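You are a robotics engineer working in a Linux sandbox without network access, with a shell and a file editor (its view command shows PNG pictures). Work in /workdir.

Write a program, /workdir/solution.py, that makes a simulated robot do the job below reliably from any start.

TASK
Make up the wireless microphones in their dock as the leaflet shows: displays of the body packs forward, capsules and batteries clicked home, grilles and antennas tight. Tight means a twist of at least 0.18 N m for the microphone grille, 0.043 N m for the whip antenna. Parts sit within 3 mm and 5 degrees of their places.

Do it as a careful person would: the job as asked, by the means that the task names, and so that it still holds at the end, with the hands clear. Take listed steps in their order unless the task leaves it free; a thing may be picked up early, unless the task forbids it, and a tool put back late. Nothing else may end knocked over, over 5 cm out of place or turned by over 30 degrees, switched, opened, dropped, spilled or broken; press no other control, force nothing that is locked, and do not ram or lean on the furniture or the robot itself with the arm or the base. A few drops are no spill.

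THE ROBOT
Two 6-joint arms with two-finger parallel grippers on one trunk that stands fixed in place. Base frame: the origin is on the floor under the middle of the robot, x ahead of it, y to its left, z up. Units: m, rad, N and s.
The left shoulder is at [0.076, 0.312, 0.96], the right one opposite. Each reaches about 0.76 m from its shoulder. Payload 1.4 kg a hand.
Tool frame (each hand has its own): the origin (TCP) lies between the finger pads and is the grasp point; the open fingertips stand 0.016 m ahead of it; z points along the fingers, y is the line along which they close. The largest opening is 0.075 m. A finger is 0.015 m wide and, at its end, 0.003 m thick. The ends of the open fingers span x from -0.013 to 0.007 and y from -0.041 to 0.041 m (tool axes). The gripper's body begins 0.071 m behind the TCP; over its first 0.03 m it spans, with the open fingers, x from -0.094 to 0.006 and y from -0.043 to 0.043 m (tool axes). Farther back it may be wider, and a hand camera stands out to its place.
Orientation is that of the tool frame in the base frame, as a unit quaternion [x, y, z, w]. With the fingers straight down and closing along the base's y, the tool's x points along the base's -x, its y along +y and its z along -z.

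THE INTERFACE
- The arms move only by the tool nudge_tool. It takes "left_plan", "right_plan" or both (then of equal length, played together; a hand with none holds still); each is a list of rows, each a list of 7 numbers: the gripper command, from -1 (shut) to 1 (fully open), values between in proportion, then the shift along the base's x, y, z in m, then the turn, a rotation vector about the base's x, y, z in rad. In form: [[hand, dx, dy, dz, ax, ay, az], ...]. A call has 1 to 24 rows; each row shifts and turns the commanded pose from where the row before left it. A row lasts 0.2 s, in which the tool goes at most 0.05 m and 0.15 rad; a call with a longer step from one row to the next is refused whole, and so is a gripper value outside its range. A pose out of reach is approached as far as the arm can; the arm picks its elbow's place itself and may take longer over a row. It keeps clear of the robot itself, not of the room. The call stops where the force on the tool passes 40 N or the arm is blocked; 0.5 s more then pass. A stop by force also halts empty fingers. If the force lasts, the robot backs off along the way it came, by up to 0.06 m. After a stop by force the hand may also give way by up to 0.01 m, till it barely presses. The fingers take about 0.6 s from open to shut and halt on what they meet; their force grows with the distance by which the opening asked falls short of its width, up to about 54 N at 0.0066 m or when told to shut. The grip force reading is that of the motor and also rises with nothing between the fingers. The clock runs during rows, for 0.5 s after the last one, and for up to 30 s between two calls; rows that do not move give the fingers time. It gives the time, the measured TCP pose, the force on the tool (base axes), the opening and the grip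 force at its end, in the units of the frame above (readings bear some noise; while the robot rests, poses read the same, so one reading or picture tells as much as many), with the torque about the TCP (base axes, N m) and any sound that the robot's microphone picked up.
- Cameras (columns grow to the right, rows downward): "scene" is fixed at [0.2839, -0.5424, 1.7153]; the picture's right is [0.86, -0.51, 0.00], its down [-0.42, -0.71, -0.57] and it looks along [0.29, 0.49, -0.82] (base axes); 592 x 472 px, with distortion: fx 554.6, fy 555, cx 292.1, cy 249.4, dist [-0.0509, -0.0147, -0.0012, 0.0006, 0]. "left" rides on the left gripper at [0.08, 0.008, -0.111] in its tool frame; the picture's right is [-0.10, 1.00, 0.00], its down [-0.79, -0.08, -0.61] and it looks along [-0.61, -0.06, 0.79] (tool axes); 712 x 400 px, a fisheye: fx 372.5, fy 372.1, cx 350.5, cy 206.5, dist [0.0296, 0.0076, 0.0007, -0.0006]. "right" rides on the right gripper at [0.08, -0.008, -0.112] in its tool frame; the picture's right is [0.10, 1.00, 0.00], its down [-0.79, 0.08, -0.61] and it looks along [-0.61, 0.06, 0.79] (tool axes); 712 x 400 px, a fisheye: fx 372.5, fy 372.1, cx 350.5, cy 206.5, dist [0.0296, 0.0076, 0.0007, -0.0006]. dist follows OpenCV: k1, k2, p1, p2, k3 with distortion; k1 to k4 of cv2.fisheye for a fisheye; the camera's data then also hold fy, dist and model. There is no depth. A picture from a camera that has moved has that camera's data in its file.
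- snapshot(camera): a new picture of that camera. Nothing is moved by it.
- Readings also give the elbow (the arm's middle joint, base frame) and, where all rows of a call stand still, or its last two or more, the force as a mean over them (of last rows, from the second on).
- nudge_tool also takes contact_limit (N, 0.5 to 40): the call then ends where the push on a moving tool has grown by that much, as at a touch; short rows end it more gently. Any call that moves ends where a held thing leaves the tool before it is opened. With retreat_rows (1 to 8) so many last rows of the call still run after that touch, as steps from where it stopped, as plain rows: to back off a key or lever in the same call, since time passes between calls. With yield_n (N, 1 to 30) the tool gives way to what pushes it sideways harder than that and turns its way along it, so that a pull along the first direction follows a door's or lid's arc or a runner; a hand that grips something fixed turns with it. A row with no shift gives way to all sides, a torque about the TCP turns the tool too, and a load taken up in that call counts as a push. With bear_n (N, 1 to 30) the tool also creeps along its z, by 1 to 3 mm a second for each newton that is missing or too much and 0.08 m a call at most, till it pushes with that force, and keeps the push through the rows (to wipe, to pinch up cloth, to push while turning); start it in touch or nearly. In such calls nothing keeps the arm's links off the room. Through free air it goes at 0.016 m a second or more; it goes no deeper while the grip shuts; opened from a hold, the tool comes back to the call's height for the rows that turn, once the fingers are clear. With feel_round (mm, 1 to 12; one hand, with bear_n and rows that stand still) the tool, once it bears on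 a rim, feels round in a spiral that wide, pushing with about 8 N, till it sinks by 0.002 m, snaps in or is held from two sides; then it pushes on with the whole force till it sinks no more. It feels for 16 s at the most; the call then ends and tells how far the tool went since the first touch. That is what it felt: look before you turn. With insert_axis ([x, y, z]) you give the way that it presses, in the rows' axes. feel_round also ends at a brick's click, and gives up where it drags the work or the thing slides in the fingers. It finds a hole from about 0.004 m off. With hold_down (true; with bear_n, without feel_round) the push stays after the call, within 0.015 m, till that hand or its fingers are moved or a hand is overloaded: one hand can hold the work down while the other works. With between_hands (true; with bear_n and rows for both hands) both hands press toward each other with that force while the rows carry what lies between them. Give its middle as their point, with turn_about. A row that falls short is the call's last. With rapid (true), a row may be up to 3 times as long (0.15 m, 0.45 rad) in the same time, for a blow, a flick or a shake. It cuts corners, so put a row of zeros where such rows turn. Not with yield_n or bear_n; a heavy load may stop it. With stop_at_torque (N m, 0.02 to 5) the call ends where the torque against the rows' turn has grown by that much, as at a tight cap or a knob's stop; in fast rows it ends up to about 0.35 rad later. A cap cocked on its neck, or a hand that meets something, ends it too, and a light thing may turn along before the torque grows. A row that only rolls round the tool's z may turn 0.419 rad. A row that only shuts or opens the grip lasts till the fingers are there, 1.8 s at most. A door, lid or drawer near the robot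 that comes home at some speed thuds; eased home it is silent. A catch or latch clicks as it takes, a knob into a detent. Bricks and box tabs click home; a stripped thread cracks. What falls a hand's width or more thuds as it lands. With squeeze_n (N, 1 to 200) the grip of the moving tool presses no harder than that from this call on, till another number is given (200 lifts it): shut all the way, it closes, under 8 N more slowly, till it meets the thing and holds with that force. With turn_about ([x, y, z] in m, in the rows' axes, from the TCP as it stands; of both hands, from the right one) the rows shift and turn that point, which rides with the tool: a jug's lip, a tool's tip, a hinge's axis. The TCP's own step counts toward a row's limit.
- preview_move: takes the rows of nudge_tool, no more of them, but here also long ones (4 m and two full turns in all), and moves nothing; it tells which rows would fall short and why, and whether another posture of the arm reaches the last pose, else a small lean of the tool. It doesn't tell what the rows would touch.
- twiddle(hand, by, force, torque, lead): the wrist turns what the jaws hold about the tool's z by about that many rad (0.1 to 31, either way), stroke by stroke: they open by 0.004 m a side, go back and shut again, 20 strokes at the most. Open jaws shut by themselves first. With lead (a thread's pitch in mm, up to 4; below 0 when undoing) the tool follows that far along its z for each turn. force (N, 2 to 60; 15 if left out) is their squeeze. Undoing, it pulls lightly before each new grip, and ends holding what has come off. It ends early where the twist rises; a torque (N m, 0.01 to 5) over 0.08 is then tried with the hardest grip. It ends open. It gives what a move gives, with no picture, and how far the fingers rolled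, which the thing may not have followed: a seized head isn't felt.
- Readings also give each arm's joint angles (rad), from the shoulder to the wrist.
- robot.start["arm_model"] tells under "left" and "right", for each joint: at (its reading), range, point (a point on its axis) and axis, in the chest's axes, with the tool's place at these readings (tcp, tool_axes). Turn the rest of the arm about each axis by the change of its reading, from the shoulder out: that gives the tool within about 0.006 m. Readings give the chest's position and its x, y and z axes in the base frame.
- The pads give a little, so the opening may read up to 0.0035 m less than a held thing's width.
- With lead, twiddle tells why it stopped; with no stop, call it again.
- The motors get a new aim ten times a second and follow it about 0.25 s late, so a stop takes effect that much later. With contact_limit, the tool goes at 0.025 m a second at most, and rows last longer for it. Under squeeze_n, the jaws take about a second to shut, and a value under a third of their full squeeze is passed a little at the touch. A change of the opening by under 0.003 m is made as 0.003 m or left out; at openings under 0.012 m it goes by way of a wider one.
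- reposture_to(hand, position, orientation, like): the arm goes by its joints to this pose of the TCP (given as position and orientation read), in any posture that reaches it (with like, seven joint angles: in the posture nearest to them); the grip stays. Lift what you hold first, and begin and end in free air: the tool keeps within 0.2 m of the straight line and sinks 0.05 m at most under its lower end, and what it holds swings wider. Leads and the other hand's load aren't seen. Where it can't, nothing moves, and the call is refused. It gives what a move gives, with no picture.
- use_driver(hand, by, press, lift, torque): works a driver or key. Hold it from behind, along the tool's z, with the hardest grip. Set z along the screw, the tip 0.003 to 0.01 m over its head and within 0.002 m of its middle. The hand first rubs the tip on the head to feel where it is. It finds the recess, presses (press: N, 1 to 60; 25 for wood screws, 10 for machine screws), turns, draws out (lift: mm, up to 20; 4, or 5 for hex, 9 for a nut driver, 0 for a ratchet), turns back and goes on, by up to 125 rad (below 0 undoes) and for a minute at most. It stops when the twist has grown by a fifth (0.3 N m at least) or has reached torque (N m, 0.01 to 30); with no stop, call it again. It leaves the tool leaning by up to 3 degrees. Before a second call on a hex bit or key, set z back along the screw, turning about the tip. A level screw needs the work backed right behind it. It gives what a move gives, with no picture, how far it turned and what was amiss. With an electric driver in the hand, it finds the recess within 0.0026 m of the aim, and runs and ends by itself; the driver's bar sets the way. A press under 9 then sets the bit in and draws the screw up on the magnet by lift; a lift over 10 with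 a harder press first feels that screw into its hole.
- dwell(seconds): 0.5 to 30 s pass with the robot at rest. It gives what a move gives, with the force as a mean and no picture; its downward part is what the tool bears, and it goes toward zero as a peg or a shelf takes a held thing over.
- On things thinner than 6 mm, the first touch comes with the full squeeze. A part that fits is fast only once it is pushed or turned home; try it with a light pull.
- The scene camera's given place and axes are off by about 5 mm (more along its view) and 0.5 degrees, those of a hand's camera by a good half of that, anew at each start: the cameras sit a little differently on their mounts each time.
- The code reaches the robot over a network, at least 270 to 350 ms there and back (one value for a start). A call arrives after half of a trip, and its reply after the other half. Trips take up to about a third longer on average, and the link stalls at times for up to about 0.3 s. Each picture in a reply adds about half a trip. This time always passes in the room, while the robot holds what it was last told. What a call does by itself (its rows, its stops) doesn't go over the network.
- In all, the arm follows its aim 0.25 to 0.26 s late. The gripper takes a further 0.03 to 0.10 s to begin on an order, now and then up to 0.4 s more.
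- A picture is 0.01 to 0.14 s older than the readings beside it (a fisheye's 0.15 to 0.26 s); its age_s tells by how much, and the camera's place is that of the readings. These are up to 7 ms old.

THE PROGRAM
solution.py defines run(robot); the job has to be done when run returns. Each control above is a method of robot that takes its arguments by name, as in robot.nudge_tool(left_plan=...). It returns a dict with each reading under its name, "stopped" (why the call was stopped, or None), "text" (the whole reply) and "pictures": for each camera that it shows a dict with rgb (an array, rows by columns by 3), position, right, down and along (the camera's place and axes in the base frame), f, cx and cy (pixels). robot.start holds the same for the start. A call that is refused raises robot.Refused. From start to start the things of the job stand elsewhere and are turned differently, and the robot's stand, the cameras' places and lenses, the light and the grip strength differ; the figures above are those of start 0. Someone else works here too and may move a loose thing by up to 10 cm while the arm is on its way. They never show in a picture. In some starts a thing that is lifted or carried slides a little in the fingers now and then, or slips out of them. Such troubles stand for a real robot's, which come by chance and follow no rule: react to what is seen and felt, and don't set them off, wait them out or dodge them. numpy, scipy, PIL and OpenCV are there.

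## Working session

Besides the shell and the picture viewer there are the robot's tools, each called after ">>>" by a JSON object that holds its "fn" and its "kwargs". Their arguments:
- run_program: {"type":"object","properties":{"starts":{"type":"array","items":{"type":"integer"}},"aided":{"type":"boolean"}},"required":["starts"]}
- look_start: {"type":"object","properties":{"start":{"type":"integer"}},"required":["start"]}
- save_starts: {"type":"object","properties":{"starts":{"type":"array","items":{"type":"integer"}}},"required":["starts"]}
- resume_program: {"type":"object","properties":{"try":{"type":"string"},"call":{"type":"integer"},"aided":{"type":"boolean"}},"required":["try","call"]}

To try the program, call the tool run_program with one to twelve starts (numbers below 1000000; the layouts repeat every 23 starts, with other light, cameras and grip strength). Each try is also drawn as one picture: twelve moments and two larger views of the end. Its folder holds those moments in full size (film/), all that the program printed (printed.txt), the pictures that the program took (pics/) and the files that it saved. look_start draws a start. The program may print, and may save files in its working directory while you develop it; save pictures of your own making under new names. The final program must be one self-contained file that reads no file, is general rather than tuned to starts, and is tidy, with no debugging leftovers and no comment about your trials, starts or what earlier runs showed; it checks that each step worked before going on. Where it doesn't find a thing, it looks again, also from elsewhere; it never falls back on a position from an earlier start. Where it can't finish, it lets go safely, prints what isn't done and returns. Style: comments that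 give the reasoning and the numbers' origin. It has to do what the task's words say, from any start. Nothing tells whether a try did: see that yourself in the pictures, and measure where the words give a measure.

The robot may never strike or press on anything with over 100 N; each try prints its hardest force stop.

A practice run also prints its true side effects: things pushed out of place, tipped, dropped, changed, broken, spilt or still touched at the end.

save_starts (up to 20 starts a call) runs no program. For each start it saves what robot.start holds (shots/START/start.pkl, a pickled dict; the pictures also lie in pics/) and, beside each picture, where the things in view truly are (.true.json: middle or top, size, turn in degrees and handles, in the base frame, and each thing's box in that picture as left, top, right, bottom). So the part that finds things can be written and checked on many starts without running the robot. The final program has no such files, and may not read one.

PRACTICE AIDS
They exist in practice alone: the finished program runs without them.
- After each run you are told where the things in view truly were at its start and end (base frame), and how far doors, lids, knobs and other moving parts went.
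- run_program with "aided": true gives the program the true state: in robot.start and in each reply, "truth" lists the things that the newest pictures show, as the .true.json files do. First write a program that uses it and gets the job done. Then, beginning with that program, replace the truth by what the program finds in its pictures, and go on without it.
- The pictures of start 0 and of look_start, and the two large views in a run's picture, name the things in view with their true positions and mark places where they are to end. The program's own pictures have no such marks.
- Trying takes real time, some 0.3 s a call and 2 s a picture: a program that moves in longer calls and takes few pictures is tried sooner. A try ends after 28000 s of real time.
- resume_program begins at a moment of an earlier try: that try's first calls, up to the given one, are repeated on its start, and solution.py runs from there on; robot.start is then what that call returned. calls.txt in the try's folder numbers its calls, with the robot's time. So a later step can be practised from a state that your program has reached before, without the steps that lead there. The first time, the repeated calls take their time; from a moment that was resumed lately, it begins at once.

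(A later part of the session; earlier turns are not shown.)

View /workdir/view/a.png

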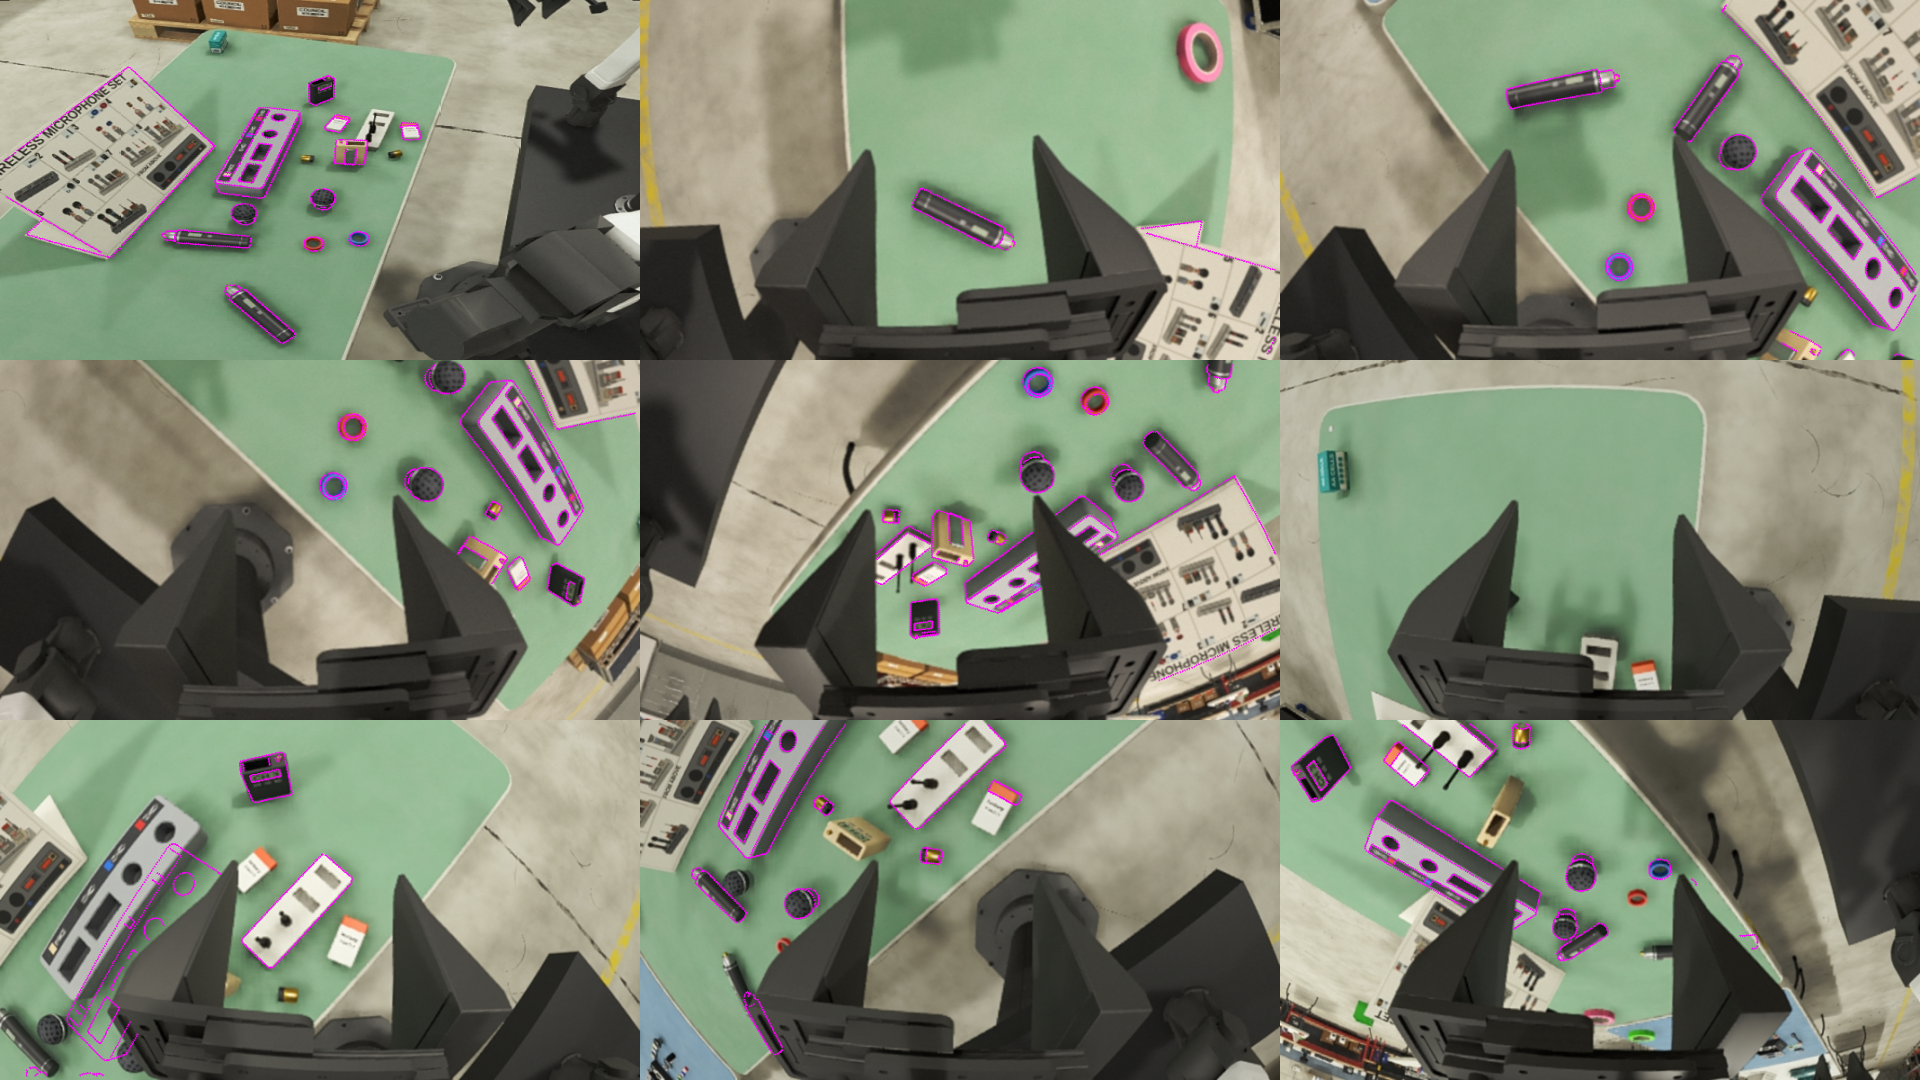

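```bash
cd /workdir && export OPENBLAS_NUM_THREADS=1; python3 - <<'E'
import sys; sys.path.insert(0,'dev')
from ed import *
edit('src/e_sight.py',
('''        self.register(canvas, camera, things)
''','''        if not self.register(canvas, camera, things):
            return {}
'''),
('''        Such errors are mostly the camera's, so they shift all things together in a few ways. These are searched.
''','''        Such errors are mostly the camera's, so they shift all things together in a few ways. These are searched.
        Gives whether the picture can be used: one that shows only scraps of what is known would fit anywhere.
'''),
('''        if not things:
            return
''','''        if not things:
            return True
'''),
('''np.sqrt(len(things)):
            return
''','''np.sqrt(len(things)):
            return True
'''),
('''            gains = area * in_picture * (distance < canvas.depth[at]) * canvas.gain(at, misfit(canvas.tints[at], tints))
            order = np.argsort(0.5 * np.sum(tries ** 2, 1) - gains.sum(1))
            best, gains = tries[order[0]], gains[order[0]]
''','''            shown = area * in_picture * (distance < canvas.depth[at])
            gains = shown * canvas.gain(at, np.minimum(misfit(canvas.tints[at], tints), worst))
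            order = np.argsort(0.5 * np.sum(tries ** 2, 1) - gains.sum(1))
            best, gains, shown = tries[order[0]], gains[order[0]], shown[order[0]]
'''),
('''        tries, best = self.rng''','''        worst = np.array([worst_misfit(t.shape) for t in things])[owner]
        tries, best = self.rng'''),
('''        matched = np.bincount(owner, gains) > 0.3 * np.bincount(owner, area) + 0.1
''','''        matched = np.bincount(owner, gains) > 0.3 * np.bincount(owner, area) + 0.1
        print('   register %.0f of %.0f, %d of %d, doubt %.0f' % (gains.sum(), shown.sum(), matched.sum(), len(things), sizes[0] / np.sqrt(len(things))))  # DEV
        if gains.sum() < max(0.4 * shown.sum(), 2 * sizes[0] / np.sqrt(len(things))):
            return False
'''),
('''view.grain(middles[k]))
''','''view.grain(middles[k]))
        return True
'''),
('0.6 * t.grain','0.85 * t.grain'))
edit('src/c_vision2.py',
('''            + (np.maximum(np.abs(light + 0.15) - 0.55, 0) / 0.2) ** 2)
''','''            + ((light + 0.15) / 0.45) ** 2 + (np.maximum(np.abs(light + 0.15) - 0.6, 0) / 0.25) ** 2)


def worst_misfit(shape):
    """A pixel of a wrong colour speaks against a plain thing; for a mottled one, all but the table will do."""
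    return 4.0 if shape.mottled else 9.0
'''),
('5 if shape.mottled else 9','worst_misfit(shape)'),
('np.clip((self.misfit[at] - own) / 4, -1, 1)','np.maximum((self.misfit[at] - own) / UNEXPLAINED, -0.8)'),
('hue)) > 0.5 for','hue)) > 0.3 for'))
edit('src/e_sight.py',('max(0.25 * size * shown, 20)','max(0.2 * size * shown, 15)'))
edit('dev/fnd.py',('for k,o in enumerate(r.out):','for k,o in enumerate(r.out if len(r.out)!=9 or r.out[1]["reply"]["left_joint angles"][0]>0 else [r.out[i] for i in (0,2,3,4,1,6,7,8,5)]):'))
E
cat > dev/t19.py <<'E'
from fnd import *
np.set_printoptions(precision=2)
_b=World.best_offer
def bo(self,canvas,sought):
    o=_b(self,canvas,sought)
    if o is None:
        for t,g in sought.items():
            if t.shape is ANTENNA and g[-1][2] and t in self.lost:
                P=g[-1][1]; ev,sh,m=canvas.rate(ANTENNA,P); size=canvas.dabs(ANTENNA,P,400)[1].sum(1)
                print('  ',' | '.join('ev %.0f/%.0f sh %.2f m %.2f fr %.2f'%(a,b,c,d,canvas.stands_free(ANTENNA,T)) for a,b,c,d,T in zip(ev,size,sh,m,P) if a>0)); break
    return o
World.best_offer=bo
for n in sys.argv[1:]: replay(n)
E
python3 dev/t19.py 31 28 25 2>&1 | grep -v "^ *$" | cut -c1-200
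```

```text
   register 261 of 400, 7 of 8, doubt 22
   register 293 of 423, 8 of 11, doubt 22
   ev 26/167 sh 0.98 m 0.81 fr 1.00
   ev 0/217 sh 0.01 m 1.00 fr 0.71
31 9s rms 0.6 lost ['antenna', 'antenna', 'battery'] off []
   register 71 of 86, 2 of 6, doubt 22
   register 348 of 451, 8 of 11, doubt 21
28 7s rms 2.3 lost ['antenna', 'antenna'] off ['handle 7']
   register 135 of 219, 4 of 9, doubt 22
   register 186 of 267, 6 of 8, doubt 21
   ev 5/250 sh 0.73 m 0.63 fr 1.00
   ev 88/212 sh 0.65 m 1.00 fr 0.10 | ev 44/218 sh 1.00 m 0.52 fr 0.00
25 7s rms 0.7 lost ['antenna', 'antenna'] off []
```

```bash
cd /workdir && export OPENBLAS_NUM_THREADS=1; cat > dev/t20.py <<'E'
from fnd import *
ims=[]
_b=World.best_offer
def bo(self,canvas,sought):
    o=_b(self,canvas,sought)
    if o is None and self.all(HOLDER) and any(t.shape is ANTENNA for t in sought):
        H=self.all(HOLDER)[0]; v=canvas.view; c=v.project(H.middle+[0,0,.03]).astype(int)
        if v.shows(c,30):
            P=H.T@ANTENNA_HOLES; pts,area,d,tints=canvas.dabs(ANTENNA,P,400); px=v.project(pts); at,_=canvas.under(px)
            g=canvas.gain(at,np.minimum(misfit(canvas.tints[at],tints),9))
            f=lambda a:cv2.resize(cv2.getRectSubPix(a,(120,120),tuple(map(float,c))),None,fx=3,fy=3,interpolation=cv2.INTER_NEAREST)
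            im=f(v.rgb); 
            for u,gg,a,dd,de in zip(px.reshape(-1,2),g.ravel(),area.ravel(),d.ravel(),canvas.depth[at].ravel()):
                if a>0: cv2.circle(im,tuple(((u-c+60)*3).astype(int).tolist()),0,(0,0,255) if dd>de else (0,255,0) if gg>0 else (255,0,0))
            ims.append(np.vstack([im,f(np.dstack([(canvas.misfit*36).astype(np.uint8)]*3))]))
    return o
World.best_offer=bo
for n in sys.argv[1:]: replay(n)
cv2.imwrite('view/a.png',np.hstack(ims[:5])[...,::-1])
E
python3 dev/t20.py 31 28 2>&1 | grep -v register
```

```text
31 9s rms 0.6 lost ['antenna', 'antenna', 'battery'] off []
28 8s rms 2.3 lost ['antenna', 'antenna'] off ['handle 7']
```

View /workdir/view/a.png

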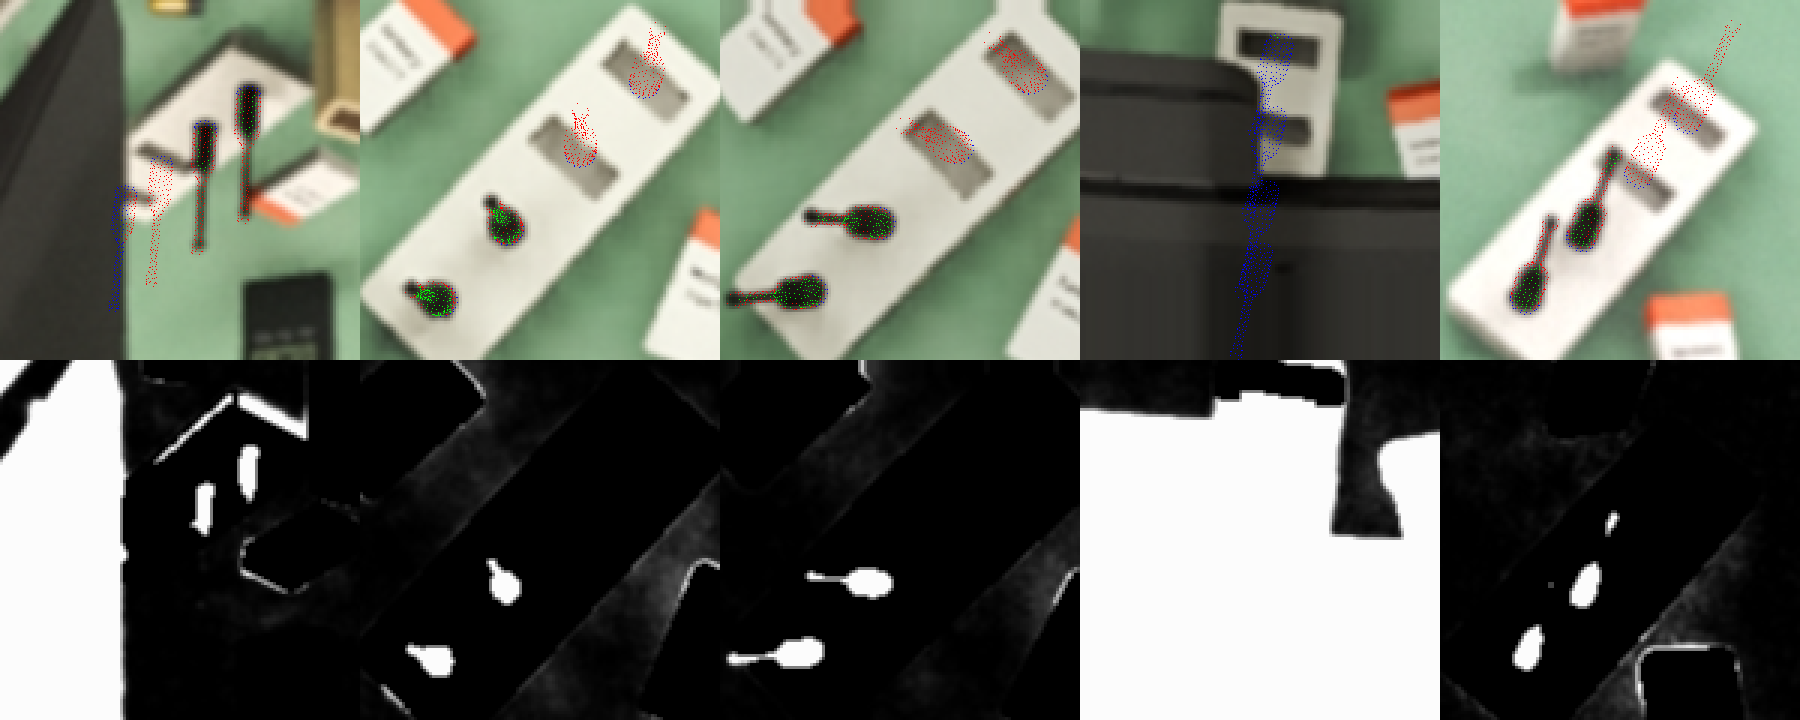

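```bash
cd /workdir && export OPENBLAS_NUM_THREADS=1; python3 - <<'E'
import sys; sys.path.insert(0,'dev')
from ed import *
edit('src/b_shapes.py',('tube(2, 44, 84, BLACK)','\n                            tube(2, 44, 84, BLACK, vague=True)'),(', \n                            tube(2, 44',',\n                            tube(2, 44'),
('\n                            tube(2.8, 84, 90, BLACK), ',' tube(2.8, 84, 90, BLACK, vague=True),\n                            '),
('bright metal mirrors the table, and a hole shows what is behind it.','bright metal mirrors the table, and holes and thin rods show what is behind.'),
("(30, 31, 29)","(38, 39, 36)"))
edit('src/c_vision2.py',
('''        """For a stack of poses: the swatches' places, the area in pixels that each shows, their distances and tints."""
''','''        """For a stack of poses: the swatches' places, the area in pixels that each shows, their distances and tints.

        Faces seen at a slant count for less than their area, since blur mixes them with their surroundings.
        """
'''),
('''        points, normals, tints = (a[:count] for a in swatches(shape))
        points, normals = place(poses, points), normals @ poses[:, :3, :3].swapaxes(1, 2) / count
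''','''        points, normals, areas, tints = (a[:count] for a in swatches(shape))
        points, normals = place(poses, points), normals @ poses[:, :3, :3].swapaxes(1, 2)
'''),
('np.maximum(facing, 0) * self.view.focal.prod() / distance ** 3','np.maximum(facing, 0) ** 2 * areas / count * self.view.focal.prod() / distance ** 4'),
('return points[order], normals[order] * area.sum() * outside.mean(), tint','return points[order], normals[order], np.full(len(order), area.sum() * outside.mean()), tint'),
('with their normals (as long as the area each stands for) and tints','with their normals, the whole area, and their tints'),
('swatches(shape)[2]','swatches(shape)[3]'))
edit('src/e_sight.py',('swatches(t.shape)[2]','swatches(t.shape)[3]'),('size * shown, 15)','size * shown, 10)'))
E
cat > dev/fall.sh <<'E'
#!/bin/sh
cd /workdir; export OPENBLAS_NUM_THREADS=1
L=$(ls -d runs/*_start*/survey.pkl | sed 's/.*_start//; s/\/.*//' | sort -un); A=$(echo "$L" | awk 'NR%2'); B=$(echo "$L" | awk 'NR%2==0')
python3 dev/fnd.py $A > /tmp/o1 2>&1 & python3 dev/fnd.py $B > /tmp/o2 2>&1; wait; cat /tmp/o1 /tmp/o2 | grep -v "^   register" | sort -n | cut -c1-250
E
chmod +x dev/fall.sh; dev/fall.sh
```

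```text
23 9s rms 1.4 lost [] off ['black pack 5 yaw+164']
24 10s rms 0.5 lost ['battery'] off []
25 8s rms 0.8 lost [] off []
26 9s rms 0.6 lost ['leaflet'] off []
27 8s rms 1.0 lost [] off ['black pack 3 yaw-25']
28 8s rms 0.9 lost [] off []
30 7s rms 0.6 lost [] off []
31 7s rms 0.6 lost ['battery'] off []
32 10s rms 0.7 lost ['battery'] off []
33 8s rms 1.0 lost [] off []
34 7s rms 0.8 lost [] off []
```

```bash
cd /workdir && export OPENBLAS_NUM_THREADS=1; cat > dev/t21.py <<'E'
# why was a thing forgotten / not accepted
from fnd import *
import traceback
_f=World.forget
def f(self,t): print('    forget',t.name,traceback.extract_stack()[-2].name); _f(self,t)
World.forget=f
_s=World.settle
def s(self,view,camera,t,T,p):
    if t.name in NAMES: print('    settle',t.name,(place(T,t.shape.centre)*1e3).round(),'yaw %.0f'%(np.arctan2(T[1,0],T[0,0])/DEG),'lost' if t in self.lost else 'moved')
    _s(self,view,camera,t,T,p)
World.settle=s
NAMES=sys.argv[2].split(',')
def hook(w,seen,o): print(o['camera'],[(t.name,round(v[0]),round(v[1],2)) for t,v in seen.items() if t.name in NAMES])
replay(sys.argv[1],hook=hook)
E
for a in "23 black pack" "27 black pack" "26 leaflet" "31 battery"; do set -- $a; n=$1; shift; python3 dev/t21.py $n "$*" | grep -v register | sed 's/np.float64//g' | tr '\n' ';' | sed 's/  */ /g'; echo; done
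```

```text
scene []; forget leaflet look;left []; settle black pack [ 745. -381. 786.] yaw -157 lost; forget leaflet look; forget capsule look;left [('black pack', 58, (0.67))];left [('black pack', 43, (0.57))];left []; forget capsule look;right [('black pack', 23, (1.0))];right []; settle black pack [ 757. -379. 786.] yaw -25 moved;right [('black pack', 20, (0.78))];right [('black pack', 0, (0.0))];23 8s rms 1.4 lost [] off ['black pack 5 yaw+164'];
 settle black pack [ 404. -305. 786.] yaw -169 lost; forget leaflet look;scene [('black pack', 32, (0.67))]; forget antenna look; forget antenna look;left []; forget holder look;left [('black pack', 0, (0.0))]; forget battery look;left [('black pack', 44, (0.66))];left []; forget beige pack look;right [('black pack', 70, (0.3))];right [('black pack', 109, (0.41))];right [];right [('black pack', 10, (0.42))];27 8s rms 1.0 lost [] off ['black pack 3 yaw-25'];
 settle leaflet [775. 271. 874.] yaw -142 lost; forget leaflet look; forget battery look;scene []; settle leaflet [681. 236. 874.] yaw -77 lost; forget leaflet look; forget battery look;left []; settle leaflet [722. 48. 874.] yaw -61 lost; forget leaflet look;left [];left [];left [];right []; settle leaflet [802. 122. 874.] yaw -28 lost; forget leaflet look;right []; settle leaflet [774. 104. 874.] yaw -49 lost; forget leaflet look;right [];right [];26 11s rms 0.6 lost ['leaflet'] off [];
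 settle battery [ 402. -271. 749.] yaw 21 lost; settle battery [ 570. -254. 749.] yaw -7 lost;scene [('battery', 15, (0.97)), ('battery', 14, (0.94))];left [];left [('battery', 0, (0.0)), ('battery', 30, (0.88))];left [('battery', 0, (0.0)), ('battery', 27, (0.74))];left [];right [('battery', 61, (0.92)), ('battery', 40, (0.87))];right [('battery', 66, (0.95)), ('battery', 26, (0.84))];right [('battery', 49, (0.92))]; forget battery find;right [('battery', 0, (0.0))];31 8s rms 0.6 lost ['battery'] off [];
```

```bash
cd /workdir && export OPENBLAS_NUM_THREADS=1; python3 - <<'E'
import sys; sys.path.insert(0,'dev')
from ed import *
between('src/c_vision2.py','def worst_misfit','def table_in','')
between('src/c_vision2.py','    def gain(','    def dabs','''    def gain(self, at, own, mottled=False):
        """The evidence in each pixel for a thing that has this misfit there. For a mottled one, any strange pixel counts."""
        so_far = self.misfit[at]
        return np.maximum((so_far - own) / UNEXPLAINED, np.where(so_far < UNEXPLAINED, -0.8, 0.6 * mottled - 0.3))

''')
between('src/c_vision2.py','    def rate(','    def stands_free','''    def rate(self, shape, poses, count=400):
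        points, area, distance, tints = self.dabs(shape, poses, count)
        at, in_picture = self.under(self.view.project(points))
        shown = area * (in_picture & (distance < self.depth[at]))
        own, table, size = misfit(self.tints[at], tints), self.table[at], shown.sum(1) + 1e-6
        return Rating(np.sum(shown * self.gain(at, own, shape.mottled), 1), size, size / (area.sum(1) + 1e-5),
                      np.sum(shown * (own < np.minimum(table, UNEXPLAINED)), 1) / size,
                      np.sum(shown * (table < np.minimum(own, 4)), 1) / size)

''')
edit('src/c_vision2.py',('''like nothing known
''','''like nothing known
# For a pose: the evidence and the area in view, in pixels; the share of the thing that is in view; and
# the shares of that which have the thing's own colours and the table's.
Rating = namedtuple('Rating', 'evidence size shown match bare')
'''),('self.rate(shape, poses, swatch_count)[0]','self.rate(shape, poses, swatch_count).evidence'))
edit('src/a_geometry.py',('from functools','from collections import namedtuple\nfrom functools'))
edit('src/e_sight.py',('np.minimum(misfit(canvas.tints[at], tints), worst))','misfit(canvas.tints[at], tints), mottled)'),
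('worst = np.array([worst_misfit(t.shape) for t in things])[owner]','mottled = np.array([t.shape.mottled for t in things])[owner]'),
('3 if own else 8)','8)'))
between('src/e_sight.py','    def best_offer','    def settle','''    def offers(self, canvas, thing, guesses):
        """The guesses that the colours bear out, with their evidence."""
        shape, offers = thing.shape, []
        ratings = canvas.rate(shape, np.reshape([T for _, T, _ in guesses], (-1, 4, 4)))
        for (odds, T, parent), rating in zip(guesses, map(Rating._make, zip(*ratings))):
            # Much of the tall leaflet stands against the floor, where nothing can be told.
            if (rating.shown > (0.25 if shape is LEAFLET else 0.5) and rating.match > (0.45 if shape.mottled else 0.6)
                    and rating.evidence > max(0.2 * rating.size, 10)):
                offers.append((odds * rating.evidence, odds, T, parent))
        return sorted(offers, key=lambda offer: -offer[0])

    def polish(self, canvas, thing, offers):
        """Of these offers and some turned versions, the one whose edges and colours agree best: (pose, parent) or None."""
        shape, view, results = thing.shape, canvas.view, []
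        screens = self.screens(view, [thing])
        for _, odds, T, parent in offers:
            middle = place(T, shape.centre)
            upright = shape in ROUND and T[2, 2] ** 2 > 0.9
            for angle in [0] if upright else [0, np.pi] + [k * np.pi + a for k in (0, 1) for a in (-0.4, 0.4)] * (shape not in ROUND):
                estimate = Estimate()
                play = spread_of(0.4, 0.7) if parent else RESTING * 4 + np.array([1, 1, 0, 0, 0, 0]) * 0.02 * shape.radius
                trial = Frame(estimate, None, shift(middle) @ rot_z(angle) @ shift(-middle) @ T, play, shape)
                _, _, agreed = fit_edges(view, Frame(estimate, None, view.T, np.zeros(6)), [trial], screens)
                if agreed[0] > 0.55 and canvas.stands_free(shape, trial.T) > 0.7:
                    results.append((odds * agreed[0] * canvas.rate(shape, trial.T[None]).evidence[0], trial.T, parent))
        return max(results, key=lambda result: result[0])[1:] if results else None

    def find(self, canvas, camera, doubted, seen):
        """Look for lost and doubted things. Gives those that got a new pose.

        The thing with most evidence goes first and takes its pixels from the others.
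        """
        view, outline, found = canvas.view, CELLS[self.bare][:, :2], []
        self.hide_robot(canvas, camera)
        canvas.keep_to(outline)
        for thing in self.things:
            if thing not in doubted:
                canvas.paint(thing.shape, thing.T)
        for thing in list(doubted):
            rating = canvas.rate(thing.shape, thing.T[None])
            if rating.shown < 0.5:
                doubted.remove(thing)
                canvas.paint(thing.shape, thing.T)
            elif rating.bare > 0.5 or (rating.shown > 0.8 and seen[thing][1] < 0.4):
                doubted.remove(thing)
                self.forget(thing)
        for large in (True, False):
            sought = {t: self.guesses(canvas, t, outline) for t in doubted + self.lost if (t.shape in LARGE) == large}
            while sought := {t: guesses for t, guesses in sought.items() if guesses}:
                offers = {t: self.offers(canvas, t, guesses) for t, guesses in sought.items()}
                thing = max(offers, key=lambda t: offers[t][0][0] if offers[t] else 0)
                if not offers[thing]:
                    break
                best = [offer for offer in offers[thing][:3] if offer[0] > 0.7 * offers[thing][0][0]]
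                fine = thing in doubted and seen[thing][1] > 0.7 and same_pose(thing.shape, best[0][2], thing.T)
                result = (thing.T, thing.parent) if fine else self.polish(canvas, thing, best)
                if result is None:
                    sought[thing] = [guess for guess in sought[thing] if not any(guess[1] is offer[2] for offer in best)]
                    continue
                if not (thing in doubted and seen[thing][1] > 0.6 and same_pose(thing.shape, result[0], thing.T)):
                    self.settle(view, camera, thing, *result)
                    found.append(thing)
                thing.grain = view.grain(thing.middle)
                canvas.paint(thing.shape, thing.T)
                del sought[thing]
        return found

''')
edit('src/e_sight.py',
('as (odds, poses, parent)','as (odds, pose, parent)'),
('''        guesses = [(odds, canvas.search(shape, rest, allowed, self.rng), None) for odds, rest in rests]
''','''        guesses = [(odds, T, None) for odds, rest in rests for T in canvas.search(shape, rest, allowed, self.rng)]
'''),
('guesses.append((1.5, holes[allowed(holes[:, :2, 3])], holder))','guesses += [(1.5, T, holder) for T in holes[allowed(holes[:, :2, 3])]]'),
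('''            found, unmatched = self.find(canvas, camera, doubted)
            seen = {**seen, **self.fit(view, camera, found)}
            for thing in found + unmatched:
                if seen[thing][1] < 0.45:
                    self.forget(thing)
''','''            seen.update(self.fit(view, camera, self.find(canvas, camera, doubted, seen)))
'''),
('''        estimate, seen, retried = self.estimate, {}, False
        screens = [(t.shape, t.T) for t in self.things if t not in frames and self.in_view(view, t)] + [(TRUNK, np.eye(4))]
        for arm in self.arms:
            screens += arm.bodies()[:1] if self.fingers[arm][0] in frames else arm.bodies()
        start = estimate.x.copy()
''','''        estimate, seen, retried = self.estimate, {}, False
        start, screens = estimate.x.copy(), self.screens(view, frames)
'''),
('''    def fit(self, view''','''    def screens(self, view, frames):
        """All the other bodies that may hide these frames."""
        screens = [(t.shape, t.T) for t in self.things if t not in frames and self.in_view(view, t)] + [(TRUNK, np.eye(4))]
        for arm in self.arms:
            screens += arm.bodies()[:1] if self.fingers[arm][0] in frames else arm.bodies()
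        return screens

    def fit(self, view'''),
('spread_of((200, 200, 0), (0, 0, 5))','spread_of((200, 200, 0), (0, 0, 3))'),
('view.project(thing.middle), 1.5 + 0.03 * thing.shape.radius / view.grain(thing.middle))','view.project(thing.middle), 1.5)'),
('seen[t][1] < 0.55 or','seen[t][1] < 0.6 or'))
E
dev/fall.sh
```

```text
23 8s rms 0.8 lost [] off []
24 13s rms 0.4 lost ['battery'] off []
25 8s rms 1.1 lost [] off ['capsule 3 tilt0/90']
26 18s rms 0.8 lost [] off []
27 11s rms 0.7 lost [] off []
28 10s rms 0.9 lost ['grille'] off []
30 13s rms 0.5 lost [] off []
31 8s rms 3.6 lost [] off ['handle 24 yaw-175', 'handle 7', 'black pack 4', 'grille 5', 'grille 4', 'blue ring 5', 'red ring 5']
32 12s rms 1.0 lost [] off ['grille 3']
33 12s rms 1.0 lost [] off []
34 9s rms 0.9 lost [] off []
```

```bash
cd /workdir && wc -l src/*.py dev/*.py && cat dev/build.sh
```

```text
   157 src/a_geometry.py
   222 src/b_shapes.py
   314 src/c_vision.py
   192 src/c_vision2.py
   266 src/d_arm.py
   288 src/e_sight.py
   126 src/e_world.py
   214 src/f_plan.py
   225 src/g_skills.py
   206 src/h_fitting.py
   200 src/i_job.py
    32 dev/aided.py
    18 dev/an1.py
    13 dev/an10.py
    29 dev/an11.py
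    33 dev/an12.py
    19 dev/an13.py
    19 dev/an2.py
    18 dev/an3.py
    38 dev/an4.py
    31 dev/an4b.py
    30 dev/an5.py
    18 dev/an6.py
    15 dev/an7.py
    30 dev/an8.py
    28 dev/an9.py
    12 dev/common.py
    26 dev/crops.py
    98 dev/dbg.py
    11 dev/ed.py
    27 dev/feas.py
    18 dev/feas2.py
    60 dev/fnd.py
     2 dev/full.py
    32 dev/geo.py
    29 dev/kin.py
    15 dev/mont.py
    12 dev/offline.py
     9 dev/ovs.py
    40 dev/parts0.py
    18 dev/plot.py
    14 dev/profile.py
    22 dev/rect.py
    56 dev/shapefit.py
    19 dev/sheet.py
    10 dev/t1.py
     6 dev/t10.py
    12 dev/t11.py
    15 dev/t12.py
     5 dev/t13.py
    11 dev/t14.py
    27 dev/t15.py
     6 dev/t16.py
    20 dev/t17.py
    34 dev/t18.py
    13 dev/t19.py
    12 dev/t2.py
    19 dev/t20.py
    14 dev/t21.py
    14 dev/t3.py
    12 dev/t4.py
     9 dev/t5.py
     8 dev/t6.py
    15 dev/t7.py
     8 dev/t8.py
    10 dev/t9.py
   158 dev/track0.py
    13 dev/truth_tab.py
    26 dev/x1.py
    16 dev/x10.py
    24 dev/x11.py
    22 dev/x12.py
    19 dev/x13.py
    22 dev/x2.py
    37 dev/x3.py
    42 dev/x4.py
    18 dev/x5.py
    23 dev/x6.py
    19 dev/x7.py
    20 dev/x8.py
    20 dev/x9.py
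    19 dev/x_base.py
  4079 total
#!/bin/sh
cd /workdir; cat src/[a-y]_*.py dev/dbg.py "$@" > solution.py; python3 -m py_compile solution.py
```

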